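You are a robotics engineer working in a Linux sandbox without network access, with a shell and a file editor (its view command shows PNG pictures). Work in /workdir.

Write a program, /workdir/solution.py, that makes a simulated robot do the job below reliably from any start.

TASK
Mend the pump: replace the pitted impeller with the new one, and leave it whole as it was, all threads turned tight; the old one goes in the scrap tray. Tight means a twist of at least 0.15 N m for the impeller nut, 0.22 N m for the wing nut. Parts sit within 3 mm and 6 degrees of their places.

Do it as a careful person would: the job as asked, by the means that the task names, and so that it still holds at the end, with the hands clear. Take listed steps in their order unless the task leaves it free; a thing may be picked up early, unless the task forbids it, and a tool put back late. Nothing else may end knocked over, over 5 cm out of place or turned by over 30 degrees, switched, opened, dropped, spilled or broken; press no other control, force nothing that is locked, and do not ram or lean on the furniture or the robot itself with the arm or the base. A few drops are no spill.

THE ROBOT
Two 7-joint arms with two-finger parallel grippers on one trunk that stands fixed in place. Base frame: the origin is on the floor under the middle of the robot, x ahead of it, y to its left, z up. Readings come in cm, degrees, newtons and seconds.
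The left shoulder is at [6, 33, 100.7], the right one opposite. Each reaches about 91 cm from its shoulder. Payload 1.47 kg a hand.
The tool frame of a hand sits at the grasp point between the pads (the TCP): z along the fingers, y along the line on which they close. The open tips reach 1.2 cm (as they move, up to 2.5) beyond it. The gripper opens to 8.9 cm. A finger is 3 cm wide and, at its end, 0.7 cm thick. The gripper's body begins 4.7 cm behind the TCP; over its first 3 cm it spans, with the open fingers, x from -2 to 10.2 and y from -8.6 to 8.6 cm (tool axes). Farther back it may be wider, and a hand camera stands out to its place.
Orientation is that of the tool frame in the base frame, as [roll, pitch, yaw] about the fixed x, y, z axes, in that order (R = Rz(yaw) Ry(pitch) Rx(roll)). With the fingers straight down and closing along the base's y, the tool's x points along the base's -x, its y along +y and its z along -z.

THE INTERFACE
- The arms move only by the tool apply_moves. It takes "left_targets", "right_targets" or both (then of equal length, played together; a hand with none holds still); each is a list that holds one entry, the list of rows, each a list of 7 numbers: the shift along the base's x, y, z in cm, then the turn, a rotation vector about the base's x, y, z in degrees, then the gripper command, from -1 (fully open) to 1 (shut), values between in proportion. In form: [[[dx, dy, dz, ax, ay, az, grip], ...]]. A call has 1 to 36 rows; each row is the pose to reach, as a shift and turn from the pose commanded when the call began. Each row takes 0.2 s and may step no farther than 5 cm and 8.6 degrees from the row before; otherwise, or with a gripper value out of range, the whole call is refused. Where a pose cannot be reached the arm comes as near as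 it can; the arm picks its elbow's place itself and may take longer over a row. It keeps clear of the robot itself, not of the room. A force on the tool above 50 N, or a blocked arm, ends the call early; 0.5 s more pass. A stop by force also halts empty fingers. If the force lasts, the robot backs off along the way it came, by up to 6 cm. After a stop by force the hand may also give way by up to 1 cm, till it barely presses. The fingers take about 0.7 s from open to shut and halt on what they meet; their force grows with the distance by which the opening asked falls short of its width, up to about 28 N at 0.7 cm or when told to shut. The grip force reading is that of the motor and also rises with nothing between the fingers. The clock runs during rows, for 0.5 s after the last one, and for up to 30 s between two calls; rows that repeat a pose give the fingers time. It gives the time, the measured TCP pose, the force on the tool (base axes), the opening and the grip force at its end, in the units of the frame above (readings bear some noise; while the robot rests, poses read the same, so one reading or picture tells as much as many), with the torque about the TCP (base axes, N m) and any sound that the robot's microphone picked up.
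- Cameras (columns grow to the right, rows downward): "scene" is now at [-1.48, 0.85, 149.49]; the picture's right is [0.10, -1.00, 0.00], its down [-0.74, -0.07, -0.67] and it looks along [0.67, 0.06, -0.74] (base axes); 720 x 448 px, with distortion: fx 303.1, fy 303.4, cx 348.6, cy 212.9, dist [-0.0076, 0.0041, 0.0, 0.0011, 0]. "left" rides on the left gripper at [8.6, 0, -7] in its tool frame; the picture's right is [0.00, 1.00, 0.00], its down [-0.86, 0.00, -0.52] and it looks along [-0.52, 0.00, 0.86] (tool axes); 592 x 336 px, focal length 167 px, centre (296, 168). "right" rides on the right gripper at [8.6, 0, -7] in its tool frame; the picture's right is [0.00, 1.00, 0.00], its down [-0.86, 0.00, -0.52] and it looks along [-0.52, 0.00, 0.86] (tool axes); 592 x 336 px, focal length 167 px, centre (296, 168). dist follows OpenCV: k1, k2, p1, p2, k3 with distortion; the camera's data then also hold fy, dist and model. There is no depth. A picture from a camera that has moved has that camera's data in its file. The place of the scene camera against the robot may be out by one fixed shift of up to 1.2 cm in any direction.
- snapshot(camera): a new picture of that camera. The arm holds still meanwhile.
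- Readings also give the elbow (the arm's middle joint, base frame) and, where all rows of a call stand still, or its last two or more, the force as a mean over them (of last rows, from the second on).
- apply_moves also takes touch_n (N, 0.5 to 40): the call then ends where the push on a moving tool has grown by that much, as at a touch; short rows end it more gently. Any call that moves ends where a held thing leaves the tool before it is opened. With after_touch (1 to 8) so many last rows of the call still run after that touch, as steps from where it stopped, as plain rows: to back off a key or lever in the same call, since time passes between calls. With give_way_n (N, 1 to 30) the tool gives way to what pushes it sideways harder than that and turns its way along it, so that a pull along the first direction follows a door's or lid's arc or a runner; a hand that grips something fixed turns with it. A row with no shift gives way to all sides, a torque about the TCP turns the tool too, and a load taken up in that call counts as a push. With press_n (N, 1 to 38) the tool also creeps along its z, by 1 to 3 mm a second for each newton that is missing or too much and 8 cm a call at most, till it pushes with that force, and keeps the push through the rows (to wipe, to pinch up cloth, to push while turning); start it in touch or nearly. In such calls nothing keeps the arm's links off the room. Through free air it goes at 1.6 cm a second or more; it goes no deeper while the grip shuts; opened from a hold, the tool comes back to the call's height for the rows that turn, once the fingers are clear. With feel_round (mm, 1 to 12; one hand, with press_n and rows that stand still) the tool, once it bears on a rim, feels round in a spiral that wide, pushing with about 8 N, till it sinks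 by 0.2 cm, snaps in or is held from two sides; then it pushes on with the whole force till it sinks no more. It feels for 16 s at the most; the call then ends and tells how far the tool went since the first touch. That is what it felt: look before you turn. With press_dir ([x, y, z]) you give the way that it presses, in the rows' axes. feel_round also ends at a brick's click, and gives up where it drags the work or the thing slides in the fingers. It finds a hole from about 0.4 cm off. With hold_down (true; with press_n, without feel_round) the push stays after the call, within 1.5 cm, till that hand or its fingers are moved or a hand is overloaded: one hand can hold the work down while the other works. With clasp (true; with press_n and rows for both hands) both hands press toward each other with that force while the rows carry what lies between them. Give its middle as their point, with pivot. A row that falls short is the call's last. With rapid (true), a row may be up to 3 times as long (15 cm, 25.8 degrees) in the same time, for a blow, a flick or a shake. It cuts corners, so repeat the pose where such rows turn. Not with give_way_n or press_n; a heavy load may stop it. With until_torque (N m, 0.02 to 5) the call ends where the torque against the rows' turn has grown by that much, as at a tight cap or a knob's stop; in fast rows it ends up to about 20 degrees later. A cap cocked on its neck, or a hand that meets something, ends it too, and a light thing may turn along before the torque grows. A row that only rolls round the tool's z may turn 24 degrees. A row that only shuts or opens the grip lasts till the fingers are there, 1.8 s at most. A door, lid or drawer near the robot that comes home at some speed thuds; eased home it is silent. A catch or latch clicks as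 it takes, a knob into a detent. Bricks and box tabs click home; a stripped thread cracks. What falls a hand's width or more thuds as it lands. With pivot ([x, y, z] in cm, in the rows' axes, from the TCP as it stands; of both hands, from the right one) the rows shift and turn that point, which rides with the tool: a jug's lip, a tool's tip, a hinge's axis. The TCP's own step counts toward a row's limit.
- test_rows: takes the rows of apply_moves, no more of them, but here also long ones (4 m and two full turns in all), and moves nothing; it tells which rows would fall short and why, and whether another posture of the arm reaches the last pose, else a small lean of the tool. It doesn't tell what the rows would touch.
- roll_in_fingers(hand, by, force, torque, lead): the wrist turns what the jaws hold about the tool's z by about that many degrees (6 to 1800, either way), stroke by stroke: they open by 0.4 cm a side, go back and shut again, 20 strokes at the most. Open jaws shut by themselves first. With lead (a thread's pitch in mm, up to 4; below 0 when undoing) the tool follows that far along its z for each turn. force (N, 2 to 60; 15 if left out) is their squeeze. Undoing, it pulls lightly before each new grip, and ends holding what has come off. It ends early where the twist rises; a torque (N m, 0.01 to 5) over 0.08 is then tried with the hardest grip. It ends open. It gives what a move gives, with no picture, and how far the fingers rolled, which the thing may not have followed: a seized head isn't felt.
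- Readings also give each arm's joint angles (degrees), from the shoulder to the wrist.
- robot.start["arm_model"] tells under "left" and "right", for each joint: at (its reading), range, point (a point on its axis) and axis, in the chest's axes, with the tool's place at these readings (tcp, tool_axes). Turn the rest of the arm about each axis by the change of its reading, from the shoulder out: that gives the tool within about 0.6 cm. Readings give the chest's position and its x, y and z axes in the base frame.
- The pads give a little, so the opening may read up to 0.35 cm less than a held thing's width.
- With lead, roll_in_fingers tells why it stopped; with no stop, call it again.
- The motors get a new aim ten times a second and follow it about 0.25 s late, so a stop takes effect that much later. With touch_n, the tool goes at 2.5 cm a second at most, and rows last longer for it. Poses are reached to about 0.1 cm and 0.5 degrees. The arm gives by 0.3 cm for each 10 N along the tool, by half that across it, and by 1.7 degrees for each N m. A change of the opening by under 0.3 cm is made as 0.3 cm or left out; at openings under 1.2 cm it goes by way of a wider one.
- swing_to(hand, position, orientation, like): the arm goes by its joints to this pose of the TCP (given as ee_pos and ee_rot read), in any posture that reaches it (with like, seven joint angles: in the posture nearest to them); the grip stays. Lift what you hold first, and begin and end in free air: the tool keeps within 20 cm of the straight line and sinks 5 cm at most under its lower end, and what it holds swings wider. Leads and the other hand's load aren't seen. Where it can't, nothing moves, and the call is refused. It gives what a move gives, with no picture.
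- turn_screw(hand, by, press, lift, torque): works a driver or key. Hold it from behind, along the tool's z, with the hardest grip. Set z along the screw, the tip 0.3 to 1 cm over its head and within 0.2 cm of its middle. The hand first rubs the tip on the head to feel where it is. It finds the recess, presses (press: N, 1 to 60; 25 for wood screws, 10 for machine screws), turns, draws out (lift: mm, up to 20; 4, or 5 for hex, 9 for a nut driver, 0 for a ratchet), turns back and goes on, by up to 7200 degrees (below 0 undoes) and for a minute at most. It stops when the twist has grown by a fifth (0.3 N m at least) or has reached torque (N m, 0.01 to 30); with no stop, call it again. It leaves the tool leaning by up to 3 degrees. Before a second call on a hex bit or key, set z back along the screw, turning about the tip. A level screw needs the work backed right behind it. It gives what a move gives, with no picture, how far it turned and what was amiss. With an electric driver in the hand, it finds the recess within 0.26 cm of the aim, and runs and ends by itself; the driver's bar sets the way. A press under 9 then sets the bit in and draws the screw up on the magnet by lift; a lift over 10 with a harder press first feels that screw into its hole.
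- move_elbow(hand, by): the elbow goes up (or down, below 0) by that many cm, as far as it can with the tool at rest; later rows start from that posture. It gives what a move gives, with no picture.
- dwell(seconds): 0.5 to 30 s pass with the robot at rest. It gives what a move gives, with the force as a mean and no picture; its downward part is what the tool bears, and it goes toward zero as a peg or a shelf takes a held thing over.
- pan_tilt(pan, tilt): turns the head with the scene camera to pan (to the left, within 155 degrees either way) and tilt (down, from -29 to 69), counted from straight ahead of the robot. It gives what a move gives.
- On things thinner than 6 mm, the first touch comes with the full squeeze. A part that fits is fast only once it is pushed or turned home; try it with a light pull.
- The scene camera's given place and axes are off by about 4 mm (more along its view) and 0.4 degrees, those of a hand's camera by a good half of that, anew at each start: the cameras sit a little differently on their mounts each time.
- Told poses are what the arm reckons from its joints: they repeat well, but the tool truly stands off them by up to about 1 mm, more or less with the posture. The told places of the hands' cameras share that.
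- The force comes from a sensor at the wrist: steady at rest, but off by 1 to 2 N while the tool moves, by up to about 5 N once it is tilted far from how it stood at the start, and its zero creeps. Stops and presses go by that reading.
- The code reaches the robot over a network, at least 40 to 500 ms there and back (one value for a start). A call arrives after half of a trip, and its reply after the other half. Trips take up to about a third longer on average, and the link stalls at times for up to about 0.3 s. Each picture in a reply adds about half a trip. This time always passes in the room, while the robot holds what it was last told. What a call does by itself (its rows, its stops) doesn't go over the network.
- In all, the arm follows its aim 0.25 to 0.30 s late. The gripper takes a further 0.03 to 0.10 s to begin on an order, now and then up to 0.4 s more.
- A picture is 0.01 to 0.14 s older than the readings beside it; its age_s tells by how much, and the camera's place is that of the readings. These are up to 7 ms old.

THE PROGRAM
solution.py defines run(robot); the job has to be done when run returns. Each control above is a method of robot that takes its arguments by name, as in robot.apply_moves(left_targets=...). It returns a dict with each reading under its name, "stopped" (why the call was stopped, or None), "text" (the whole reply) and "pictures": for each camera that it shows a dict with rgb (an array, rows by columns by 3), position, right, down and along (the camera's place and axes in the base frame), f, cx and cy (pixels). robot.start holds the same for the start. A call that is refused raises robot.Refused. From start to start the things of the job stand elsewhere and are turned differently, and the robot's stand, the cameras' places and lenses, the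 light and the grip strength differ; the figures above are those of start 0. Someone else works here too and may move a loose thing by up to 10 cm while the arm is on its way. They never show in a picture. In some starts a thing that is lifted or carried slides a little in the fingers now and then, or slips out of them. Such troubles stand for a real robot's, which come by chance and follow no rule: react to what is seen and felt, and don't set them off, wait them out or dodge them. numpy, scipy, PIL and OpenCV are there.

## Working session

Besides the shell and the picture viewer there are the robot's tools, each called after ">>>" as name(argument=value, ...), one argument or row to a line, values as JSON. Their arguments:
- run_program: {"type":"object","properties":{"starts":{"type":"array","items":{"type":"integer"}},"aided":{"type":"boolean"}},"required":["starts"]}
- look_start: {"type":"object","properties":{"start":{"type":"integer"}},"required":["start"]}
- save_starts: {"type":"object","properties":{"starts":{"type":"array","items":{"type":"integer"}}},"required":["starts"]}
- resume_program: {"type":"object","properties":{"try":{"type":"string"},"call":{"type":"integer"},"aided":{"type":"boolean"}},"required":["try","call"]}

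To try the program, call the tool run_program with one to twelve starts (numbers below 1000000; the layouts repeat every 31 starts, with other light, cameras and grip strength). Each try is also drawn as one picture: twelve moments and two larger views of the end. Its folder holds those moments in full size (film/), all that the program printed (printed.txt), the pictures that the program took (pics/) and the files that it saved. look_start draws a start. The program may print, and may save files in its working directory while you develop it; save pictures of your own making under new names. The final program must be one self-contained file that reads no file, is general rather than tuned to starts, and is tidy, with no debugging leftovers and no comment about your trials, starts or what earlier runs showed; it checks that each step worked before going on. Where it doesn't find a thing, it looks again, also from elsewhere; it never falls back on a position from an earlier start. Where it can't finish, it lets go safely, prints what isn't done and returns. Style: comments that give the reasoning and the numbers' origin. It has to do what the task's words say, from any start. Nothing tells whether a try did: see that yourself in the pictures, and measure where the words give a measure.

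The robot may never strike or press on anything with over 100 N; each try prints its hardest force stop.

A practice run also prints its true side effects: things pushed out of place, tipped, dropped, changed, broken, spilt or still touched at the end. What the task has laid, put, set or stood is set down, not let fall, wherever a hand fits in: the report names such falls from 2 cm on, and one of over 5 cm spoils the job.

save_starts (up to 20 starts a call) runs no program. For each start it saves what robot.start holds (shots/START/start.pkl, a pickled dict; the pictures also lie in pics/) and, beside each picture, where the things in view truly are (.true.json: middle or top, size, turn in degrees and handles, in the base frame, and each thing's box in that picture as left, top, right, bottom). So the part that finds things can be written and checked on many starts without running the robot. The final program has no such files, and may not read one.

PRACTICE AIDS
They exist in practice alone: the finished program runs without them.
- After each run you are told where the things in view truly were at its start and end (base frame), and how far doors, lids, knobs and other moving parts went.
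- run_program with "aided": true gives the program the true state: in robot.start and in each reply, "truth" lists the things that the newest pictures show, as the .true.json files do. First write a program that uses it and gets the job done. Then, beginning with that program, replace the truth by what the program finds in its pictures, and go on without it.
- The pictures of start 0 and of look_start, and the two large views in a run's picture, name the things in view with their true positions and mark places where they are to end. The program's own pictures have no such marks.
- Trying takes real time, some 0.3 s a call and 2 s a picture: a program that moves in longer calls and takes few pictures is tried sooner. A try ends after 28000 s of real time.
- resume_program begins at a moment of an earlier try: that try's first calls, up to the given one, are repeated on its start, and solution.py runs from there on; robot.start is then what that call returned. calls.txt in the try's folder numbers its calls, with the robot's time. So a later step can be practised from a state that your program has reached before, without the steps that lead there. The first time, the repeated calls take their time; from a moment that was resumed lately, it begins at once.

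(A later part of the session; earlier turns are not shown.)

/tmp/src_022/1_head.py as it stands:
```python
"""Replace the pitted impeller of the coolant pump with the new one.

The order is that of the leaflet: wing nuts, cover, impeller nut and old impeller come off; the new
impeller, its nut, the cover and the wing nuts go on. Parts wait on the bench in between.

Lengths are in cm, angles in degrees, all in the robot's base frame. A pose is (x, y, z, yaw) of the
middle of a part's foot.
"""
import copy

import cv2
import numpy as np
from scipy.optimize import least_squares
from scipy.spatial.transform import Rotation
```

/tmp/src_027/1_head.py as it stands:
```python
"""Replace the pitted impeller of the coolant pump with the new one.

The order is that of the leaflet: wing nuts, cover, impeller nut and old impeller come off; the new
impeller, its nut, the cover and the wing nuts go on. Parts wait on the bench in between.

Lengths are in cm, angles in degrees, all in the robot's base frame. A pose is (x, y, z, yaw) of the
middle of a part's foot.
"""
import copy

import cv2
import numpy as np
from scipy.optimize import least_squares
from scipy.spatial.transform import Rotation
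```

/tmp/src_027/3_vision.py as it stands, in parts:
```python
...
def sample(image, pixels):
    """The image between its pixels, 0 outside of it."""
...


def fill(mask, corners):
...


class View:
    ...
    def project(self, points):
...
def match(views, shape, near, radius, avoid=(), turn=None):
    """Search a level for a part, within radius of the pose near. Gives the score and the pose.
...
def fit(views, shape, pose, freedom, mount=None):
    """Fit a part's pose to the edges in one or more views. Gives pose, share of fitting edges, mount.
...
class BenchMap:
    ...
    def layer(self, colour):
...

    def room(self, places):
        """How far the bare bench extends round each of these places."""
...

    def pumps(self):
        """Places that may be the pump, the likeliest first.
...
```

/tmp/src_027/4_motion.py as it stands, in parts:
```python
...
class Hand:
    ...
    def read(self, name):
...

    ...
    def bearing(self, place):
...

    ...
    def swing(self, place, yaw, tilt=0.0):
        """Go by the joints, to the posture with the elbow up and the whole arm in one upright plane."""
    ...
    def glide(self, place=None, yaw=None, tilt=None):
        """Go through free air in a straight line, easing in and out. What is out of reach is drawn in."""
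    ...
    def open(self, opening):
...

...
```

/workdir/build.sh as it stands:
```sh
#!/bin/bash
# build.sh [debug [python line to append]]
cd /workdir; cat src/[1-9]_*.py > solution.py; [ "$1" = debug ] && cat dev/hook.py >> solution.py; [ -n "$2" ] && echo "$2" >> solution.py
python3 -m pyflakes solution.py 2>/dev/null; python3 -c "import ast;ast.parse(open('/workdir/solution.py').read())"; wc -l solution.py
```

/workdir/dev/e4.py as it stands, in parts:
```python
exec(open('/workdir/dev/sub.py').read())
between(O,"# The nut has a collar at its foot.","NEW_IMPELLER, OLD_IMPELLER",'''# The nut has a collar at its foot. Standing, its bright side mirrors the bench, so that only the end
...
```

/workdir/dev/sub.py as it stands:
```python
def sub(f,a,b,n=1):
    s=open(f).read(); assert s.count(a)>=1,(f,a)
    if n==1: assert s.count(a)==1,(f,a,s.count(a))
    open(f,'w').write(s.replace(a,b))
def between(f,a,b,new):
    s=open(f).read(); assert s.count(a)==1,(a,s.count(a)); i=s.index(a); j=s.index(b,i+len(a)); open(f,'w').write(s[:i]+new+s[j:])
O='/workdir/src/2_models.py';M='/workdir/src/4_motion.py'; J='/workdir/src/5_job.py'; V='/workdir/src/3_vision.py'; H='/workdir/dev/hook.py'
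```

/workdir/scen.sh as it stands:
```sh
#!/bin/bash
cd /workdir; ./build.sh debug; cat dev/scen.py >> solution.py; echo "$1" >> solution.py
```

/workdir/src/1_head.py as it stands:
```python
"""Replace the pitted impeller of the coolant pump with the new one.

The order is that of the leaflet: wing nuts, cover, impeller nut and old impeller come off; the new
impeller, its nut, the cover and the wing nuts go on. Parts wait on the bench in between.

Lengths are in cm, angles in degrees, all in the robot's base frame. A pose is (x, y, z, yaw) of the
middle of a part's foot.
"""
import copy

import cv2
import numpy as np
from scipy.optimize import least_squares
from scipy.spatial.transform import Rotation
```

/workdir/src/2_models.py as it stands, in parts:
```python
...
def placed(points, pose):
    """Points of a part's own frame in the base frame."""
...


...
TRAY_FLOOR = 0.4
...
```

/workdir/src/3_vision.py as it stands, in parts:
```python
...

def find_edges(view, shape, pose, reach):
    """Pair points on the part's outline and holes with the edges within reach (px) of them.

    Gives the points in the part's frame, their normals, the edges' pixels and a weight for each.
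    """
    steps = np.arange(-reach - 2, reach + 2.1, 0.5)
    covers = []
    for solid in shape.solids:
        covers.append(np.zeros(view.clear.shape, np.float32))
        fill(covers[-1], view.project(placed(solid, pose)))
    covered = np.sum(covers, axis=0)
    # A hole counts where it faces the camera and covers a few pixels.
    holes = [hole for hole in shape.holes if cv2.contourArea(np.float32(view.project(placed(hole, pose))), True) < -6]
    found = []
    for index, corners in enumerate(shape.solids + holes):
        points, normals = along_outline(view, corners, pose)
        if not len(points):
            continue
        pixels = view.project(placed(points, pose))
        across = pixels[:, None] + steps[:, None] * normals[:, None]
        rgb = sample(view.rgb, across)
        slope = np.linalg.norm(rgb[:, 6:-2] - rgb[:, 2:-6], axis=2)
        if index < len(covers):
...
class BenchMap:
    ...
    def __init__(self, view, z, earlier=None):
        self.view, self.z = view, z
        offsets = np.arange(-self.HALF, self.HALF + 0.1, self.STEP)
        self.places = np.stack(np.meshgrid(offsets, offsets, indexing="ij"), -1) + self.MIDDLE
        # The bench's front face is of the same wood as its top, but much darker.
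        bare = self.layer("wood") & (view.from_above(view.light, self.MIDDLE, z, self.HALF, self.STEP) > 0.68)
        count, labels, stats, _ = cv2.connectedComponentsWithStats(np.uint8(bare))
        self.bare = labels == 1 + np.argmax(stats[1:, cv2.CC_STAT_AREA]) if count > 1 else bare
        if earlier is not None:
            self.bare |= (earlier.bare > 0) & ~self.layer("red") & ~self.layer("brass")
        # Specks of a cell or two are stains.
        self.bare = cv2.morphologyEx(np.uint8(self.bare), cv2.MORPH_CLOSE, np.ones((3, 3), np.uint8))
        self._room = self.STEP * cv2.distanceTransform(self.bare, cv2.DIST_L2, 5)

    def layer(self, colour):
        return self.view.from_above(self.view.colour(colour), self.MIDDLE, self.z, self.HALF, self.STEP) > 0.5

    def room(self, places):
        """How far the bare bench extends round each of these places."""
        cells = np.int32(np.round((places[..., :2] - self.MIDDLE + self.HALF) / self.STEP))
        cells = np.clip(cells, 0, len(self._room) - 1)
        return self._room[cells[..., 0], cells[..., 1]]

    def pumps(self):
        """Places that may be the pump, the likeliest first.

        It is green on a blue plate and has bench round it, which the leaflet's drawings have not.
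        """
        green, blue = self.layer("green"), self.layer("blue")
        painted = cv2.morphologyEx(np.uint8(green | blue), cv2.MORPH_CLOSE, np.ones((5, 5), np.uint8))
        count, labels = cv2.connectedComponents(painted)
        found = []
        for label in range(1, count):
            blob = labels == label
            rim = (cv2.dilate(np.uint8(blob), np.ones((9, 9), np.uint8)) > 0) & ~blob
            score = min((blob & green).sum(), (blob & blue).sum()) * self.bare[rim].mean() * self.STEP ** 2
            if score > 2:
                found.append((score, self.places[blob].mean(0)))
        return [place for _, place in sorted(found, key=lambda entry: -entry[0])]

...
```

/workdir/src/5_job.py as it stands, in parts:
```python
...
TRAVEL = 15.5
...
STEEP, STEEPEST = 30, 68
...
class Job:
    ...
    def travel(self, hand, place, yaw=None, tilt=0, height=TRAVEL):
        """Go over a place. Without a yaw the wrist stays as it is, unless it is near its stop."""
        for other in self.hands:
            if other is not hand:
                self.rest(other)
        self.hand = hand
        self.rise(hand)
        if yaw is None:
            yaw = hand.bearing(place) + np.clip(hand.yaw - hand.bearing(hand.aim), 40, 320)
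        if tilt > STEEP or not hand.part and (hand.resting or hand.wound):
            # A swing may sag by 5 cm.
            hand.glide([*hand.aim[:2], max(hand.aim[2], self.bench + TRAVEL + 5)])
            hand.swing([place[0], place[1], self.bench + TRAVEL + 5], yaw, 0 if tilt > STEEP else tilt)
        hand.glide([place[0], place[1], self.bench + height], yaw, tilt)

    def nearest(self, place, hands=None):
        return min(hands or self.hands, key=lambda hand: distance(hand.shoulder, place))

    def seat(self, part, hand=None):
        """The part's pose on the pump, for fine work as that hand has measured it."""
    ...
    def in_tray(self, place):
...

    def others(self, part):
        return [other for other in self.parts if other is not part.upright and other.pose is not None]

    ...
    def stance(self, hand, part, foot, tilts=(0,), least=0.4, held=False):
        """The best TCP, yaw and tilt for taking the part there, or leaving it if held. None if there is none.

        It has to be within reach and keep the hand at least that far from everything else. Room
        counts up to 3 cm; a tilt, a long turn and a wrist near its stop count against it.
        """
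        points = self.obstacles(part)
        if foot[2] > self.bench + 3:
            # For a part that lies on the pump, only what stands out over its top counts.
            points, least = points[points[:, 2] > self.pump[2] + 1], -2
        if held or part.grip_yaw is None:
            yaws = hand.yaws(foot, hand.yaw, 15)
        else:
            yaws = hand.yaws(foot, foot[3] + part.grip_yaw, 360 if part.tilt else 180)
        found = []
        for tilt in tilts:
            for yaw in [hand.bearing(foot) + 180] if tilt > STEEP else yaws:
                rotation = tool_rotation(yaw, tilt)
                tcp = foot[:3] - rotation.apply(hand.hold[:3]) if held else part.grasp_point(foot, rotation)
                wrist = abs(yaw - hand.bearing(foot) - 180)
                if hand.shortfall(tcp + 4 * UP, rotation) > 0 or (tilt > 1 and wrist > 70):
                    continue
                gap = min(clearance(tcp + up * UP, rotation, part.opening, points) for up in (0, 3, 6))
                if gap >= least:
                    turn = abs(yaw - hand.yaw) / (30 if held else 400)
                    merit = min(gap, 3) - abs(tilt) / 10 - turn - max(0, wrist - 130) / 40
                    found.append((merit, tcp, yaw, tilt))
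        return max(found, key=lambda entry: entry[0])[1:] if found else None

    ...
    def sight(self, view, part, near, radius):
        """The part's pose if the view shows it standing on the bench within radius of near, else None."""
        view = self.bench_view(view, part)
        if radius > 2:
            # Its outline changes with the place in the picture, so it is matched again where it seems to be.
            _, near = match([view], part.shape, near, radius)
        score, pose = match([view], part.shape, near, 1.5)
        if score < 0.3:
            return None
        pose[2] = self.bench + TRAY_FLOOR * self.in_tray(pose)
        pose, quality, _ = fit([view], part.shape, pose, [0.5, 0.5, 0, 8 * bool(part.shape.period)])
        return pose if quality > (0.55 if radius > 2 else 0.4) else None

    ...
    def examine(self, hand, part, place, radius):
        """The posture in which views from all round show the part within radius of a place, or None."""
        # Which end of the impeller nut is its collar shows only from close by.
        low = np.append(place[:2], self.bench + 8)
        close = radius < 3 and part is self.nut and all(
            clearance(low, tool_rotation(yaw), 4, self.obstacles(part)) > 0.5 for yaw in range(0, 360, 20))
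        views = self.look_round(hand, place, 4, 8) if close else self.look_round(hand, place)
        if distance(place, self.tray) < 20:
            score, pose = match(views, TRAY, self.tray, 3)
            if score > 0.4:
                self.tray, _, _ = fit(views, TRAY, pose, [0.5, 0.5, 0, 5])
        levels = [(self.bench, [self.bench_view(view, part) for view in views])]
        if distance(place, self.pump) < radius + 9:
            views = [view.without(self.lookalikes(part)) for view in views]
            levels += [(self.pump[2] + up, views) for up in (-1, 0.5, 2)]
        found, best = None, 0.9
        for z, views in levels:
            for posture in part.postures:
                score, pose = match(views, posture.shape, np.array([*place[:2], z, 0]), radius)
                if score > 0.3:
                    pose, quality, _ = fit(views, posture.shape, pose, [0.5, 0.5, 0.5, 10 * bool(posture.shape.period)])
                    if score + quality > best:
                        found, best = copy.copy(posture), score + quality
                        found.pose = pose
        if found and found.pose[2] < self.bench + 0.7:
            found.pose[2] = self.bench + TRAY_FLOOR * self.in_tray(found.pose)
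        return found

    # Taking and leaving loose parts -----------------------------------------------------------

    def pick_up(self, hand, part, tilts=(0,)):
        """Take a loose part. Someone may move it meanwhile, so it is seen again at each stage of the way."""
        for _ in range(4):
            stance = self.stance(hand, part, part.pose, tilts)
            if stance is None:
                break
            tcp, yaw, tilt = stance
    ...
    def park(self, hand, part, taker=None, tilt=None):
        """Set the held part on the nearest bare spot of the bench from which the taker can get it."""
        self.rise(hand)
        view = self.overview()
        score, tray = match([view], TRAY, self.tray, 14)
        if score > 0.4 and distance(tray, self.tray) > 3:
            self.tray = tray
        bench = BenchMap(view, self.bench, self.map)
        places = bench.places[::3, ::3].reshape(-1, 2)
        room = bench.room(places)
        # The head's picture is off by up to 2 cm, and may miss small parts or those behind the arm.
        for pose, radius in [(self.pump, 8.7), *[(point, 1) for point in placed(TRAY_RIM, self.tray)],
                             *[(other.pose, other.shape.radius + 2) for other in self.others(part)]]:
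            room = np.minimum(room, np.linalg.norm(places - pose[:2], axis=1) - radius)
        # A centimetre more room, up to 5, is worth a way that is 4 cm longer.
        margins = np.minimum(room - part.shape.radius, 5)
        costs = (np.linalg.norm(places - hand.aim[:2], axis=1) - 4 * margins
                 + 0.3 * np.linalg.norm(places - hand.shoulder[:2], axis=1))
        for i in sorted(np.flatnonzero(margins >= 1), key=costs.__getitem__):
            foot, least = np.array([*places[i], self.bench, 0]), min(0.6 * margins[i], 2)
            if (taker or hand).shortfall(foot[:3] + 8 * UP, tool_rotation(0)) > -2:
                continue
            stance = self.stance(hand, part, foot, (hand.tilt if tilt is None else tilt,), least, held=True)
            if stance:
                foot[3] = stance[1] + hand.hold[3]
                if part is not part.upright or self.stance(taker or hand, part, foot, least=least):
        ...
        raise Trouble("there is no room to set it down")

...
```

```bash
cd /workdir && cat > dev/e5.py <<'EOF'
exec(open('/workdir/dev/sub.py').read())
sub(V,'''def find_edges(view, shape, pose, reach):''','''def open_holes(view, shape, pose):
    """The holes that face the camera and cover a few pixels."""
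    return [hole for hole in shape.holes if cv2.contourArea(np.float32(view.project(placed(hole, pose))), True) < -6]


def hole_darkness(views, shape, pose):
    """How much darker the part's holes are than the faces round them, from -1 to 1."""
    total = 0.0
    for view in views:
        for hole in open_holes(view, shape, pose):
            middle = hole.mean(0)
            rings = placed([middle + size * (hole - middle) for size in (0.4, 1.55)], pose)
            inside, around = np.median(np.log(sample(view.rgb, view.project(rings)).sum(2) + 0.1), axis=1)
            total += np.tanh(2 * (around - inside))
    return total / len(views)


def find_edges(view, shape, pose, reach):''')
between(V,"    # A hole counts where it faces","    found = []\n    for index","")
sub(V,"enumerate(shape.solids + holes):","enumerate(shape.solids + open_holes(view, shape, pose)):")
between(J,"        found, best = None, 0.9\n","    # Taking and leaving loose",'''        found, best = None, 0.9
        for (z, views), posture in itertools.product(levels, part.postures):
            shape = posture.shape
            # A lying part looks much the same end for end, so each quarter turn is tried by itself.
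            for yaw in (0, 90, 180, 270) if shape.period == 360 else (0,):
                score, pose = match(views, shape, np.array([*place[:2], z, yaw]), radius, turn=min(shape.period, 90))
                if score < 0.3:
                    continue
                if z == self.bench:
                    pose[2] = self.floor(pose)
                freedom = [0.5, 0.5, 0.05 if z == self.bench else 0.5, 15 * bool(shape.period)]
                pose, quality, _ = fit(views, shape, pose, freedom, hand.mount)
                merit = score + quality + 0.3 * hole_darkness(views, shape, pose)
                if merit > best:
                    found, best = copy.copy(posture), merit
                    found.pose = pose
        return found

''')
sub(J,"turn=min(shape.period, 90))","turn=90 * (shape.period == 360))")
sub(J,'''    def others(self, part):''','''    def floor(self, place):
        return self.bench + TRAY_FLOOR * self.in_tray(place)

    def others(self, part):''')
sub(J,"pose[2] = self.bench + TRAY_FLOOR * self.in_tray(pose)","pose[2] = self.floor(pose)")
sub('/workdir/src/1_head.py',"import copy\n","import copy\nimport itertools\n")
EOF
python3 dev/e5.py && ./build.sh debug; grep -n "Trouble\|SCEN\|FAILED\|RESULT" runs/027_start{5,7,13,22}/log.txt | cut -c1-260
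```

```text
1593 solution.py
runs/027_start5/log.txt:322:SCEN impeller nut tip pump [ 68.01 -10.01] -> [((52.9, -27.1), 73.9, -87.0, 90)]
runs/027_start5/log.txt:766:Trouble impeller nut tip it does not come to stand
runs/027_start5/log.txt:1136:Trouble impeller nut tip it found no way there; nothing moved
runs/027_start5/log.txt:1137:FAILED impeller nut tip [((54.0, 20.3), 91.2, -104.0, 90)]
runs/027_start7/log.txt:329:SETUP FAILED ^^^^^^^^^^^^^^^^^^^^^^^^^^^
runs/027_start7/log.txt:334:    raise Trouble("it has shifted in the fingers" if self.part else "it slipped out of the fingers")
runs/027_start7/log.txt:335:<run_path>.Trouble: it slipped out of the fingers
runs/027_start13/log.txt:322:SCEN impeller nut tip pump [ 68.04 -10.05] -> [((54.4, -19.5), 73.9, -79.0, 90)]
runs/027_start13/log.txt:448:Trouble impeller nut tip it slipped out of the fingers
runs/027_start13/log.txt:896:Trouble impeller nut tip it does not come to stand
runs/027_start13/log.txt:897:FAILED impeller nut tip [((54.7, 14.5), 74.0, 167.0, 0)]
runs/027_start22/log.txt:317:SCEN impeller nut tip pump [67.98 -9.9 ] -> [((50.0, -8.3), 73.8, -61.0, 90)]
runs/027_start22/log.txt:768:Trouble impeller nut tip it does not come to stand
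runs/027_start22/log.txt:1214:Trouble impeller nut tip it does not come to stand
runs/027_start22/log.txt:1215:FAILED impeller nut tip [((52.1, -8.2), 74.0, 151.0, 0)]
```

```bash
cd /workdir && sed -n 1100,1137p runs/027_start5/log.txt | cut -c1-250; echo; grep -n "rescue" runs/027_start5/log.txt | head -40 | cut -c1-230
```

```text
  #650 1526 search>find>examine>look_round>travel l n18 [ -0.08  -0.02   0.   -90.  ]  -> [53.59, 20.66, 89.59] [-179.9, 0.1, -59.1] F[-0.7, 0.1, 0.0] Tz 0.0 w 3.95 g 0.1 q -2 -45  
  #651 1527 search>find>examine>look_round l n3 [ 0.   0.  -7.5  0. ]  -> [53.67, 20.73, 82.11] [180.0, 0.1, -59.0] F[-0.5, -0.1, 0.2] Tz 0.0 w 3.95 g 0.1 q -5 -46  
  #652 VIEW 121 search>find>examine>look_round
  #653 1529 search>find>examine>look_round>travel>rise l n3 [ 0.    0.    7.49 -0.  ]  -> [53.55, 20.72, 89.61] [-179.9, 0.0, -59.0] F[-0.6, 0.1, 0.7] Tz -0.01 w 3.95 g 0.0 q -5 -45  
  #654 1533 search>find>examine>look_round>travel l n18 [  0.03   0.05   0.   -90.  ]  -> [53.6, 20.72, 89.57] [179.8, -0.2, -149.4] F[-0.6, 0.0, 0.6] Tz 0.01 w 3.95 g 0.0 q 2 -135  
  #655 1535 search>find>examine>look_round l n3 [ 0.   0.  -7.5 -0. ]  -> [53.69, 20.73, 82.03] [179.9, -0.1, -149.3] F[-0.6, -0.1, 0.7] Tz 0.01 w 3.95 g 0.1 q 2 -134  
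  #656 VIEW 122 search>find>examine>look_round
      match v119 TRAY near [64.36  4.9  74.08 11.71] r3 -> 0.62 [64.36  4.9  74.08 11.71]
      fit v119 TRAY from [64.36  4.9  74.08 11.71] -> [64.31  4.77 74.08 12.  ] q 0.79 
      match v119 impeller nut/0 near [53.66 20.82 74.08  0.  ] r2 -> 0.39 [53.9  20.76 74.08  0.  ]
      fit v119 impeller nut/0 from [53.9  20.76 74.08  0.  ] -> [54.17 20.75 75.1   0.  ] q 0.55 
      match v119 impeller nut/57 near [53.66 20.82 74.08  0.  ] r2 -> 0.79 [  53.66   20.76   74.08 -180.  ]
      fit v119 impeller nut/57 from [  53.66   20.76   74.08 -180.  ] -> [  53.6    20.76   74.18 -180.97] q 0.49 
      match v119 impeller nut/90 near [53.66 20.82 74.08  0.  ] r2 -> 0.82 [ 53.66  20.88  74.08 165.  ]
      fit v119 impeller nut/90 from [ 53.66  20.88  74.08 165.  ] -> [ 53.68  20.88  74.09 165.35] q 0.75 
      match v119 impeller nut/180 near [53.66 20.82 74.08  0.  ] r2 -> 0.60 [54.14 20.76 74.08  0.  ]
      fit v119 impeller nut/180 from [54.14 20.76 74.08  0.  ] -> [54.2  20.73 74.38  0.  ] q 0.48 
  #657 1539 search>rescue>travel>rest>rise l n3 [0.   0.   7.54 0.  ]  -> [53.6, 20.71, 89.59] [-180.0, -0.1, -149.3] F[-0.4, -0.3, 0.6] Tz 0.01 w 3.95 g 0.1 q 3 -134  
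  #658 1542 search>rescue>travel>rest l n10 [-13.67  17.21  13.12  22.73]  -> [39.96, 37.97, 102.76] [180.0, 0.0, -126.6] F[-0.1, 0.4, 0.4] Tz 0.01 w 3.95 g 0.0 q -9 -131  
  #659 1542 search>rescue>travel r n1 [0. 0. 0. 0.]  -> [39.92, -38.03, 102.69] [-180.0, 0.2, -143.1] F[0.6, 0.1, 0.5] Tz -0.01 w 8.89 g 0.0 q -40 157  
  #660 1549 swing right [52.89 20.55 94.58] [52.89, 20.54, 94.63] [-180.0, 10.0, 165.6] [51.7, 55.1, 0.3, 39.0, -9.5, 81.9, -112.7]
  #661 1550 search>rescue>travel r n2 [ 0.35  0.44 -5.05 -0.  ]  -> [53.28, 21.02, 89.64] [-180.0, 10.0, 165.5] F[0.6, 0.4, 0.8] Tz -0.03 w 8.89 g 0.0 q 1 -111  
  #662 1551 search>rescue r n1 [0. 0. 0. 0.]  -> [53.25, 20.98, 89.52] [-180.0, 10.0, 165.5] F[0.4, 0.1, 0.2] Tz -0.02 w 3.64 g 0.0 q 1 -111  
  #663 1553 search>rescue r n4 [ 0.    0.   -7.95  0.  ]  -> [53.22, 20.98, 81.57] [-179.9, 10.0, 165.5] F[0.5, 0.1, 0.3] Tz -0.02 w 3.64 g 0.0 q 1 -109  
  #664 1558 search>rescue r n18 [ 0.   0.  -4.5  0. ] {'touch_n': 5} -> [53.21, 20.98, 77.07] [-180.0, 10.0, 165.5] F[0.7, 0.0, 0.3] Tz -0.02 w 3.64 g 0.0 q 1 -108  
  #665 1559 search>rescue r n1 [0. 0. 0. 0.]  -> [53.2, 20.97, 77.07] [-180.0, 9.9, 165.5] F[0.5, 0.1, 0.3] Tz -0.03 w 2.17 g 28.2 q 1 -108  
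            T impeller nut [54.3, 20.7] foot 73.8 yaw -104.0 tilt 90
  #666 1561 search>rescue r n9 [0. 0. 4. 0.] {'touch_n': 15} -> [53.19, 21.0, 81.12] [-180.0, 9.9, 165.5] F[0.6, -0.1, -0.1] Tz -0.02 w 2.17 g 27.6 q -1 -110  
            T impeller nut [54.3, 20.7] foot 77.8 yaw -104.0 tilt 90
  #667 1563 search>rescue>park>rise r n4 [0.   0.   8.45 0.  ]  -> [53.24, 20.96, 89.55] [-180.0, 9.9, 165.5] F[0.6, 0.2, 0.3] Tz -0.03 w 2.17 g 28.4 q -0 -112  
            T impeller nut [54.3, 20.7] foot 86.3 yaw -104.0 tilt 90
            T impeller nut [54.4, 20.7] foot 86.2 yaw -104.0 tilt 90
  #668 VIEW 123 search>rescue>park>overview
      match v123 TRAY near [64.31  4.77 74.08 12.  ] r14 -> 0.46 [63.97  5.45 74.08 12.  ]
  #669 1565 search>rescue>park>set_down>travel r n2 [-0.38 -0.43  5.    0.  ]  -> [52.85, 20.58, 94.54] [-180.0, 10.0, 165.5] F[0.4, 0.0, 0.5] Tz -0.02 w 2.17 g 28.1 q -0 -113  
            T impeller nut [54.0, 20.3] foot 91.3 yaw -104.0 tilt 90
Trouble impeller nut tip it found no way there; nothing moved
FAILED impeller nut tip [((54.0, 20.3), 91.2, -104.0, 90)]

364:  #201 503 search>rescue>travel>rest>rise r n3 [0.   0.   7.44 0.  ]  -> [52.14, -27.15, 89.55] [-179.9, 0.1, -127.7] F[0.0, -0.4, 0.0] Tz 0.01 w 3.99 g 0.0 q 23 137  
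365:  #202 506 search>rescue>travel>rest r n9 [-12.26 -10.86  13.12 -15.58]  -> [39.86, -38.07, 102.69] [-179.9, 0.2, -143.4] F[-0.5, -0.5, -0.3] Tz 0.0 w 3.99 g 0.2 q 15 128  
366:  #203 507 search>rescue>travel l n1 [ 0.  0.  0. -0.]  -> [39.98, 37.99, 102.72] [-179.9, -0.1, -141.7] F[0.8, -0.2, 0.7] Tz 0.01 w 8.89 g 0.0 q -31 -134  
368:  #205 511 search>rescue>travel l n2 [ 0.6  -0.77 -4.99  0.  ]  -> [51.41, -27.13, 89.67] [-179.9, 20.0, -179.5] F[0.4, -0.3, 1.9] Tz 0.02 w 8.89 g 0.0 q -8 -119  
369:  #206 512 search>rescue l n1 [0. 0. 0. 0.]  -> [51.43, -27.09, 89.57] [-179.9, 20.0, -179.5] F[0.2, -0.5, 1.2] Tz 0.04 w 3.6 g 0.1 q -8 -119  
370:  #207 514 search>rescue l n4 [ 0.    0.   -7.81 -0.  ]  -> [51.43, -27.09, 81.82] [180.0, 20.0, -179.5] F[0.5, -0.1, 1.5] Tz 0.01 w 3.6 g 0.1 q -7 -116  
371:  #208 518 search>rescue l n18 [ 0.   0.  -4.5  0. ] {'touch_n': 5} -> [51.52, -27.12, 77.3] [-179.9, 20.0, -179.5] F[0.5, -0.2, 1.4] Tz 0.01 w 3.6 g 0.0 q -7 -115  
372:  #209 520 search>rescue l n1 [0. 0. 0. 0.]  -> [51.51, -27.12, 77.31] [-179.9, 20.0, -179.5] F[0.7, 0.1, 1.5] Tz -0.01 w 2.17 g 27.2 q -7 -115  
373:  #210 522 search>rescue l n9 [0. 0. 4. 0.] {'touch_n': 15} -> [51.46, -27.09, 81.29] [-179.9, 19.9, -179.5] F[0.2, -0.4, 0.7] Tz 0.01 w 2.17 g 27.8 q -6 -116  
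375:  #211 524 search>rescue>park>rise l n4 [0.   0.   8.31 0.  ]  -> [51.46, -27.08, 89.6] [-179.9, 19.9, -179.5] F[0.5, -0.1, 1.0] Tz 0.01 w 2.17 g 27.5 q -6 -118  
377:  #212 VIEW 33 search>rescue>park>overview
379:  #213 526 search>rescue>park>set_down>travel l n2 [-0.59  0.78  5.   -0.  ]  -> [50.82, -26.35, 94.65] [-179.9, 20.0, -179.5] F[0.2, -0.1, 1.6] Tz 0.01 w 2.17 g 28.1 q -5 -120  
382:  #215 534 search>rescue>park>set_down>travel l n14 [ 0.06 -0.03 -4.94  0.  ]  -> [49.94, 3.83, 89.65] [-179.9, -67.8, -33.6] F[-1.7, 0.7, 0.3] Tz 0.05 w 2.17 g 27.8 q -1 0  
384:  #216 535 search>rescue>park>set_down l n4 [ 0.    0.   -8.38  0.  ]  -> [49.95, 3.82, 81.21] [-179.9, -67.8, -33.6] F[-1.8, 0.4, 0.7] Tz 0.09 w 2.17 g 27.3 q -0 0  
386:  #217 541 search>rescue>park>set_down l n21 [ 0.   0.  -5.1  0. ] {'touch_n': 2.5} -> [50.03, 3.83, 76.32] [-179.9, -67.8, -33.6] F[-1.5, 0.4, 1.3] Tz 0.07 w 2.17 g 28.1 q 0 -0 stopped in row 21 (left hand): the force on the 
388:  #218 542 search>rescue>park>set_down l n1 [0. 0. 0. 0.]  -> [50.02, 3.83, 76.31] [-179.9, -67.7, -33.6] F[-1.7, 0.7, 1.1] Tz 0.05 w 3.57 g 0.0 q 0 -0  
390:  #219 543 search>rescue>park>set_down l n2 [ 0.  0.  5. -0.]  -> [50.03, 3.78, 81.39] [-179.9, -68.0, -33.7] F[-1.9, 0.7, 1.6] Tz 0.07 w 3.57 g 0.2 q 0 -0  
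438:  #247 605 search>rescue>travel>rise l n3 [0.  0.  7.5 0. ]  -> [52.05, 3.15, 89.57] [-180.0, 0.0, 102.0] F[0.4, -0.5, 0.6] Tz 0.0 w 4.03 g 0.0 q -22 129  
439:  #248 607 search>rescue>travel l n8 [ -0.04   0.04   0.   -41.06]  -> [52.03, 3.15, 89.62] [180.0, -0.1, 61.0] F[0.3, -0.5, 0.4] Tz 0.01 w 4.03 g 0.1 q -16 90  
440:  #249 608 search>rescue l n1 [0. 0. 0. 0.]  -> [52.02, 3.15, 89.62] [180.0, -0.1, 61.1] F[0.2, -0.2, 0.5] Tz 0.01 w 3.64 g 0.1 q -16 90  
441:  #250 610 search>rescue l n4 [ 0.    0.   -8.18 -0.  ]  -> [52.06, 3.12, 81.36] [-179.9, -0.1, 61.1] F[0.0, -0.4, 0.7] Tz 0.01 w 3.64 g 0.0 q -14 88  
442:  #251 614 search>rescue l n18 [ 0.   0.  -4.5  0. ] {'touch_n': 5} -> [52.01, 3.11, 76.91] [180.0, -0.1, 61.1] F[0.2, -0.6, 0.7] Tz 0.02 w 3.6 g 0.1 q -13 87  
443:  #252 616 search>rescue l n1 [0. 0. 0. 0.]  -> [52.02, 3.1, 76.92] [180.0, -0.1, 61.1] F[0.2, -0.7, 0.5] Tz 0.02 w 2.2 g 28.0 q -13 87  
445:  #253 618 search>rescue l n9 [0. 0. 4. 0.] {'touch_n': 15} -> [52.07, 3.14, 80.9] [180.0, -0.1, 61.1] F[-0.2, -0.9, 0.1] Tz 0.01 w 2.2 g 27.7 q -14 88  
447:  #254 620 search>rescue>park>rise l n4 [0.   0.   8.68 0.  ]  -> [52.04, 3.17, 89.65] [180.0, -0.1, 61.1] F[-0.2, -0.8, 0.1] Tz 0.01 w 2.2 g 28.3 q -15 90  
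449:  #255 VIEW 42 search>rescue>park>overview
451:  #256 622 search>rescue>park>set_down>travel l n2 [0. 0. 5. 0.]  -> [51.98, 3.15, 94.54] [-179.9, -0.1, 61.1] F[-0.5, -0.3, 0.2] Tz 0.01 w 2.2 g 27.4 q -15 91  
454:  #258 628 search>rescue>park>set_down>travel l n14 [-0.03 -0.08 -4.98  0.  ]  -> [50.3, 3.61, 89.64] [179.9, -68.0, -33.5] F[-2.4, 0.3, 0.5] Tz 0.15 w 2.2 g 27.5 q -1 0  
456:  #259 630 search>rescue>park>set_down l n4 [ 0.    0.   -8.55  0.  ]  -> [50.24, 3.61, 81.04] [179.9, -68.0, -33.5] F[-2.2, 0.3, 0.7] Tz 0.15 w 2.2 g 28.0 q -0 0  
458:  #260 635 search>rescue>park>set_down l n21 [ 0.   0.  -5.1  0. ] {'touch_n': 2.5} -> [50.3, 3.53, 76.39] [179.9, -68.0, -33.5] F[-2.0, 0.0, 1.4] Tz 0.16 w 2.2 g 27.5 q 0 0 stopped in row 21 (left hand): the force on the tool
460:  #261 636 search>rescue>park>set_down l n1 [0. 0. 0. 0.]  -> [50.3, 3.53, 76.38] [179.9, -68.0, -33.5] F[-2.3, 0.0, 0.7] Tz 0.18 w 3.57 g 0.0 q 0 0  
462:  #262 638 search>rescue>park>set_down l n2 [ 0.  0.  5. -0.]  -> [50.25, 3.55, 81.3] [179.9, -67.9, -33.5] F[-2.5, 0.7, 0.3] Tz 0.11 w 3.57 g 0.1 q 0 -0  
511:  #290 699 search>rescue>travel>rest>rise l n3 [0.   0.   7.47 0.  ]  -> [52.02, 3.22, 89.61] [179.9, 0.2, 102.1] F[-0.2, -0.2, 0.5] Tz 0.0 w 4.03 g 0.1 q -24 128  
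512:  #291 703 search>rescue>travel>rest l n16 [-12.01  34.76  13.12  41.26]  -> [40.0, 37.93, 102.65] [179.8, -0.1, 143.3] F[-0.3, -0.6, 0.3] Tz -0.01 w 4.03 g 0.0 q -34 153  
513:  #292 704 search>rescue>travel r n1 [0. 0. 0. 0.]  -> [39.94, -38.01, 102.71] [-179.9, 0.2, -143.3] F[-0.2, -0.3, -0.2] Tz 0.01 w 3.99 g 0.1 q 15 128  
515:  #294 710 search>rescue>travel r n2 [-0.03  0.01 -5.02  0.  ]  -> [51.92, 3.21, 89.62] [-179.9, 0.2, 134.1] F[0.3, -0.5, 0.2] Tz 0.0 w 3.99 g 0.1 q 11 -92  
516:  #295 712 search>rescue r n1 [0. 0. 0. 0.]  -> [51.89, 3.19, 89.61] [-179.9, 0.2, 134.1] F[0.0, -0.4, 0.0] Tz 0.01 w 3.6 g 0.1 q 11 -92  
517:  #296 714 search>rescue r n4 [ 0.   0.  -7.8 -0. ]  -> [51.94, 3.19, 81.7] [-179.8, 0.2, 134.1] F[-0.1, -0.4, -0.2] Tz 0.0 w 3.6 g 0.1 q 9 -92  
518:  #297 718 search>rescue r n18 [ 0.   0.  -4.5  0. ] {'touch_n': 5} -> [51.95, 3.23, 77.22] [-179.9, 0.2, 134.1] F[-0.2, -0.3, -0.2] Tz 0.0 w 3.6 g 0.1 q 8 -91  
519:  #298 720 search>rescue r n1 [0. 0. 0. 0.]  -> [51.95, 3.24, 77.21] [-179.9, 0.2, 134.1] F[-0.2, -0.4, -0.2] Tz 0.0 w 2.17 g 27.9 q 8 -91  
```

```bash
cd /workdir && cat > dev/e6.py <<'EOF'
exec(open('/workdir/dev/sub.py').read())
sub(J,'''        else:
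            yaws = hand.yaws(foot, foot[3] + part.grip_yaw, 360 if part.tilt else 180)
''','''        elif part.tilt:
            # Where the wrist can't quite take the yaw, the closing fingers turn the part the rest of the way.
            yaws = [hand.bearing(foot) + np.clip((foot[3] + part.grip_yaw - hand.bearing(foot)) % 360, 20, 340)]
        else:
            yaws = hand.yaws(foot, foot[3] + part.grip_yaw, 180)
''')
between(J,"        if tilt > STEEP or not hand.part","        hand.glide([place[0], place[1], self.bench + height]",'''        # A swing may sag by 5 cm.
        high = [place[0], place[1], self.bench + TRAVEL + 5]
        if tilt > STEEP:
            hand.glide(high, yaw, 0)
            hand.swing(high, yaw)
        elif not hand.part and (hand.resting or hand.wound):
            hand.glide([*hand.aim[:2], max(hand.aim[2], high[2])])
            hand.swing(high, yaw, tilt)
''')
between(V,"        self._room = self.STEP","    def layer(",'''        top = np.zeros_like(self.bare)
        if self.bare.any():
            fill(top, np.argwhere(self.bare)[:, ::-1])
        self._spaces = np.stack([self.STEP * cv2.distanceTransform(zone, cv2.DIST_L2, 5) for zone in (self.bare, top)])

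''')
between(V,"    def room(self, places):","    def pumps(",'''    def space(self, places):
        """For each of these places, how far the bare bench extends round it and how far off the edge is."""
        cells = np.int32(np.round((places - self.MIDDLE + self.HALF) / self.STEP))
        return self._spaces[:, cells[:, 0], cells[:, 1]]

''')
sub(J,"room = bench.room(places)","room, inland = bench.space(places)")
between(J,"        # A centimetre more room, up to 5,","        for i in sorted(np.flatnonzero(margins",'''        # A centimetre more room, up to 5, is worth a way that is 4 cm longer. What is knocked over
        # or falls near the edge may end on the floor, so a hand's length from there is worth a way too.
        margins = np.minimum(room - part.shape.radius, 5)
        costs = (np.linalg.norm(places - hand.aim[:2], axis=1) - 4 * margins - 1.2 * np.minimum(inland, 16)
                 + 0.3 * np.linalg.norm(places - hand.shoulder[:2], axis=1))
''')
EOF
python3 dev/e6.py && grep -n "\.room(\|_room" src/*; ./scen.sh 'PLAN={"nut":["tip","housing","rim"]}; TRIES=3'
```

```text
1603 solution.py
```

>>> run_program(
  starts=[5,13,22,7],
  aided=true,
)

```text
start 5: the program ran to its end; ended at 1087 s after 473 calls; force stops 0; side effects: none; picture: runs/028_start5/film.png
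truly, at the start (base frame, cm): new impeller middle [63.4, -24.2, 75.3], turned 162.0 degrees; pump cover middle [68.0, -10.0, 83.2], turned -90.0 degrees; wing nut middle [68.0, -3.2, 83.4], turned -90.0 degrees; wing nut middle [68.0, -16.8, 83.4], turned -90.0 degrees; scrap tray top [64.2, 5.0, 74.4], turned 12.0 degrees; scrap tray middle [64.2, 5.0, 75.5], turned 12.0 degrees
truly, at the end (base frame, cm): new impeller middle [63.4, -24.2, 75.3], turned 162.0 degrees; pump cover middle [61.0, -42.6, 75.8], turned -90.0 degrees; impeller nut middle [55.0, -17.0, 74.8], turned -46.0 degrees; wing nut middle [53.6, -5.0, 75.1], turned 173.0 degrees; wing nut middle [74.4, -31.8, 75.1], turned 97.0 degrees; pitted impeller middle [68.0, -10.0, 81.1], turned -89.0 degrees; scrap tray top [64.2, 5.0, 74.4], turned 12.0 degrees
[#176] SCEN impeller nut tip pump [ 68.01 -10.01] -> [((54.4, -16.9), 74.0, -75.0, 90)]
[#266] OK impeller nut tip 0
[#283] SCEN impeller nut housing pump [ 68.01 -10.01] -> [((67.4, -12.7), 79.6, 35.0, 90)]
[#408] OK impeller nut housing 0
[#425] SCEN impeller nut rim pump [ 68.01 -10.01] -> [((56.5, -24.3), 74.0, 30.0, 0)]
[#471] OK impeller nut rim 0
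[#473] END t 1087.3

start 13: the program ran to its end; ended at 1129 s after 480 calls; force stops 0; side effects: none; picture: runs/028_start13/film.png
truly, at the start (base frame, cm): new impeller middle [56.0, -9.2, 75.3], turned 10.0 degrees; pump cover middle [68.0, -10.0, 83.2], turned -90.0 degrees; impeller nut middle [68.0, -10.0, 83.2], turned -90.0 degrees; wing nut middle [68.0, -3.2, 83.4], turned -90.0 degrees; wing nut middle [68.0, -16.8, 83.4], turned -90.0 degrees; scrap tray top [70.1, 18.6, 74.4], turned -84.0 degrees
truly, at the end (base frame, cm): new impeller middle [56.0, -9.2, 75.3], turned 10.0 degrees; pump cover middle [62.5, -44.0, 75.8], turned -90.0 degrees; impeller nut middle [74.4, -26.0, 74.8], turned 1.0 degrees; wing nut middle [59.5, 5.6, 75.1], turned 84.0 degrees; wing nut middle [64.0, -27.4, 75.1], turned -67.0 degrees; pitted impeller middle [68.0, -10.0, 81.1], turned -83.0 degrees; scrap tray top [70.1, 18.6, 74.4], turned -84.0 degrees
[#174] SCEN impeller nut tip pump [ 68.03 -10.05] -> [((57.2, -19.6), 73.8, -81.0, 90)]
[#264] OK impeller nut tip 0
[#281] SCEN impeller nut housing pump [ 68.03 -10.05] -> [((70.4, -12.0), 79.6, 164.0, 74)]
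[#392] OK impeller nut housing 0
[#409] SCEN impeller nut rim pump [ 68.03 -10.05] -> [((67.5, -14.9), 81.4, 31.0, 0)]
[#477] OK impeller nut rim 0
[#480] END t 1128.5

start 22: the program ran to its end; ended at 1044 s after 502 calls; force stops 0; side effects: none; picture: runs/028_start22/film.png
truly, at the start (base frame, cm): new impeller middle [67.3, -20.5, 75.3], turned -71.0 degrees; pump cover middle [68.0, -10.0, 83.2], turned -90.0 degrees; impeller nut middle [68.0, -10.0, 83.2], turned -90.0 degrees; wing nut middle [68.0, -3.2, 83.4], turned -90.0 degrees; wing nut middle [68.0, -16.8, 83.4], turned -90.0 degrees; scrap tray top [68.0, 16.8, 74.4], turned -62.0 degrees; scrap tray middle [68.0, 16.8, 75.5], turned -62.0 degrees
truly, at the end (base frame, cm): new impeller middle [67.3, -20.5, 75.3], turned -71.0 degrees; pump cover middle [71.4, -42.6, 75.8], turned -90.0 degrees; impeller nut middle [55.0, -17.1, 74.8], turned -143.0 degrees; wing nut middle [57.9, 3.9, 75.1], turned 156.0 degrees; wing nut middle [61.0, -32.0, 75.1], turned 82.0 degrees; pitted impeller middle [68.0, -10.0, 81.1], turned -96.0 degrees; scrap tray top [68.0, 16.8, 74.4], turned -62.0 degrees; scrap tray middle [68.0, 16.8, 75.5], turned -62.0 degrees
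[#177] SCEN impeller nut tip pump [67.98 -9.9 ] -> [((54.3, -16.6), 73.8, -78.0, 90)]
[#267] OK impeller nut tip 0
[#284] SCEN impeller nut housing pump [67.98 -9.9 ] -> [((66.9, -12.7), 79.7, 59.0, 90)]
[#406] OK impeller nut housing 0
[#423] SCEN impeller nut rim pump [67.98 -9.9 ] -> [((63.2, -8.4), 81.4, -38.0, 0)]
[#500] OK impeller nut rim 0
[#502] END t 1043.7

start 7: the program ran to its end; ended at 1068 s after 479 calls; force stops 0; side effects: none; picture: runs/028_start7/film.png
truly, at the start (base frame, cm): new impeller middle [60.4, -11.8, 75.3], turned -15.0 degrees; pump cover middle [68.0, 0.0, 83.2], turned -90.0 degrees; wing nut middle [68.0, 6.8, 83.4], turned -90.0 degrees; wing nut middle [68.0, -6.8, 83.4], turned -90.0 degrees; scrap tray top [60.3, 15.1, 74.4], turned 17.0 degrees; scrap tray middle [60.3, 15.1, 75.5], turned 17.0 degrees
truly, at the end (base frame, cm): new impeller middle [60.4, -11.8, 75.3], turned -15.0 degrees; pump cover middle [74.6, 40.0, 75.8], turned -90.0 degrees; impeller nut middle [92.7, 18.7, 75.1], turned -26.0 degrees; wing nut middle [61.0, 29.4, 75.1], turned 84.0 degrees; wing nut middle [73.1, -17.0, 75.1], turned -23.0 degrees; pitted impeller middle [68.0, 0.0, 81.1], turned -90.0 degrees; scrap tray top [60.3, 15.1, 74.4], turned 17.0 degrees; scrap tray middle [60.3, 15.1, 75.5], turned 17.0 degrees
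[#126] Trouble in the step 'off': it slipped out of the fingers.
[#206] SCEN impeller nut tip pump [68.01  0.01] -> [((51.6, -1.8), 73.6, -127.0, 90)]
[#243] Trouble impeller nut tip it slipped out of the fingers
[#337] OK impeller nut tip 1
[#354] SCEN impeller nut housing pump [68.01  0.01] -> [((92.7, 18.7), 73.5, -26.0, 90)]
[#395] Trouble impeller nut housing it is not to be found
[#435] Trouble impeller nut housing it is not to be found
[#475] Trouble impeller nut housing it is not to be found
[#477] FAILED impeller nut housing [((92.7, 18.7), 73.5, -26.0, 90)]
[#479] END t 1067.6
```

```bash
cd /workdir && grep -n "SCEN\|Trouble\|slipped" runs/028_start7/log.txt | cut -c1-200; awk 'NR>=1' runs/028_start7/log.txt | grep -n "#34[0-9]\|#35[0-5]\|T impeller nut" | tail -50 | cut -c1-220
```

```text
223:Trouble in the step 'off': it slipped out of the fingers.
379:SCEN impeller nut tip pump [68.01  0.01] -> [((51.6, -1.8), 73.6, -127.0, 90)]
476:Trouble impeller nut tip it slipped out of the fingers
742:SCEN impeller nut housing pump [68.01  0.01] -> [((92.7, 18.7), 73.5, -26.0, 90)]
956:Trouble impeller nut housing it is not to be found
1197:Trouble impeller nut housing it is not to be found
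1424:Trouble impeller nut housing it is not to be found
327:            T impeller nut [67.9, 0.1] foot 86.7 yaw 32.0 tilt 0
331:            T impeller nut [60.7, -1.0] foot 86.7 yaw -88.0 tilt 0
333:            T impeller nut [53.5, -2.0] foot 86.6 yaw 153.0 tilt 0
335:            T impeller nut [53.4, -2.0] foot 78.4 yaw 153.0 tilt 0
337:            T impeller nut [53.5, -2.1] foot 74.0 yaw 153.0 tilt 0
339:            T impeller nut [53.4, -2.1] foot 74.0 yaw 153.0 tilt 0
360:            T impeller nut [53.5, -2.1] foot 74.0 yaw 153.0 tilt 1
362:            T impeller nut [53.4, -2.1] foot 86.8 yaw 153.0 tilt 1
366:            T impeller nut [50.5, -0.9] foot 91.6 yaw -96.0 tilt 1
369:            T impeller nut [51.9, -2.0] foot 87.2 yaw -114.0 tilt 68
371:            T impeller nut [51.9, -2.1] foot 78.6 yaw -114.0 tilt 68
373:            T impeller nut [52.0, -2.1] foot 73.9 yaw -114.0 tilt 68
375:            T impeller nut [51.6, -1.8] foot 73.6 yaw -127.0 tilt 90
471:            T impeller nut [51.6, -1.8] foot 73.6 yaw -122.0 tilt 90
473:            T impeller nut [50.7, -3.4] foot 73.8 yaw -108.0 tilt 90
475:            T impeller nut [50.2, -5.0] foot 73.8 yaw 73.0 tilt 90
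572:            T impeller nut [50.2, -5.0] foot 73.8 yaw 73.0 tilt 89
574:            T impeller nut [50.2, -5.0] foot 77.8 yaw 73.0 tilt 89
576:            T impeller nut [50.2, -4.9] foot 86.5 yaw 73.0 tilt 89
580:            T impeller nut [51.3, -4.8] foot 91.4 yaw -59.0 tilt 89
583:            T impeller nut [53.0, -3.8] foot 87.1 yaw -47.0 tilt 21
585:            T impeller nut [53.0, -3.8] foot 78.5 yaw -46.0 tilt 21
587:            T impeller nut [53.1, -3.8] foot 73.9 yaw -47.0 tilt 21
589:            T impeller nut [52.6, -4.0] foot 74.0 yaw -46.0 tilt 0
699:            T impeller nut [52.6, -4.0] foot 86.7 yaw -46.0 tilt 0
700:            T impeller nut [52.5, -4.0] foot 86.8 yaw -46.0 tilt 0
704:            T impeller nut [53.5, -3.6] foot 86.7 yaw -61.0 tilt 0
706:            T impeller nut [53.4, -3.6] foot 78.5 yaw -61.0 tilt 0
708:            T impeller nut [53.5, -3.6] foot 74.0 yaw -61.0 tilt 0
714:  RESULT impeller nut tip ok 1 [((53.5, -3.6), 74.0, -61.0, 0)]
718:  #340 VIEW 61 fetch>pick_up>resight
721:  #341 726 fetch>pick_up l n4 [ 0.01 -0.07 -8.23  0.  ]  -> [53.5, -3.69, 81.31] [179.9, 0.0, -141.6] F[0.5, 0.4, 0.1] Tz 0.02 w 3.36 g 0.1 q 10 -99  
722:  #342 VIEW 62 fetch>pick_up>resight
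725:  #343 727 fetch>pick_up l n1 [0.02 0.05 0.06 0.  ]  -> [53.47, -3.63, 81.42] [-180.0, 0.0, -141.6] F[0.1, 0.1, 0.2] Tz 0.03 w 3.36 g 0.0 q 10 -100  
726:  #344 729 fetch>pick_up l n10 [ 0.   0.  -4.5  0. ] {'touch_n': 6} -> [53.53, -3.62, 76.87] [179.9, 0.0, -141.6] F[0.2, -0.2, 0.1] Tz 0.03 w 3.36 g 0.2 q 9 -99  
727:  #345 VIEW 63 fetch>pick_up>resight
730:  #346 730 fetch>pick_up l n1 [ 0.02  0.07 -0.05  0.  ]  -> [53.51, -3.53, 76.93] [-180.0, 0.0, -141.6] F[-0.2, 0.3, -0.3] Tz 0.02 w 3.36 g 0.0 q 9 -99  
731:  #347 731 fetch>pick_up l n1 [0. 0. 0. 0.]  -> [53.51, -3.53, 76.94] [-180.0, 0.0, -141.6] F[0.1, 0.2, 0.2] Tz 0.02 w 2.16 g 27.6 q 9 -99  
732:            T impeller nut [53.5, -3.5] foot 74.0 yaw -61.0 tilt 0
733:  #348 733 fetch>pick_up>rise l n5 [ 0.    0.   12.74  0.  ]  -> [53.52, -3.56, 89.62] [-180.0, 0.0, -141.6] F[0.1, 0.4, -0.5] Tz 0.01 w 2.16 g 28.1 q 10 -101  
734:  #349 735 travel l n7 [15.25  4.41  0.   10.44]  -> [68.8, 0.86, 89.69] [-179.8, 0.2, -131.3] F[0.3, 0.6, -0.3] Tz 0.01 w 2.16 g 27.6 q 6 -102  
735:            T impeller nut [68.8, 0.9] foot 86.8 yaw -51.0 tilt 0
736:  #350 737  l n8 [ 0.  0. -2.  0.] {'touch_n': 3} -> [68.77, 0.91, 87.68] [-179.9, 0.2, -131.3] F[0.5, 0.2, -0.4] Tz 0.01 w 2.16 g 27.9 q 6 -102  
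737:            T impeller nut [68.8, 0.9] foot 84.7 yaw -51.0 tilt 0
738:  #351 738  l n1 [0. 0. 0. 0.]  -> [68.77, 0.9, 87.64] [-179.9, 0.2, -131.3] F[0.2, 0.0, -0.1] Tz 0.01 w 3.36 g 0.0 q 6 -102  
739:            T impeller nut [81.2, 20.1] foot 73.7 yaw 16.0 tilt 118
740:  #352 739 rise l n1 [0. 0. 2. 0.]  -> [68.74, 0.93, 89.41] [-180.0, 0.1, -131.3] F[0.5, 1.1, -1.0] Tz 0.0 w 3.36 g 0.2 q 6 -102  
741:            T impeller nut [92.3, 18.6] foot 73.6 yaw -28.0 tilt 90
743:  #355 740 search>find>travel l n1 [0. 0. 0. 0.]  -> [68.77, 0.88, 89.63] [-179.9, 0.2, -131.3] F[0.6, 0.0, -0.3] Tz 0.01 w 3.36 g 0.0 q 6 -102  
744:            T impeller nut [92.7, 18.7] foot 73.5 yaw -26.0 tilt 90
```

```bash
cd /workdir && ./scen.sh 'PLAN={"wing":["near","top","tray"]}; TRIES=3'
```

```text
1603 solution.py
```

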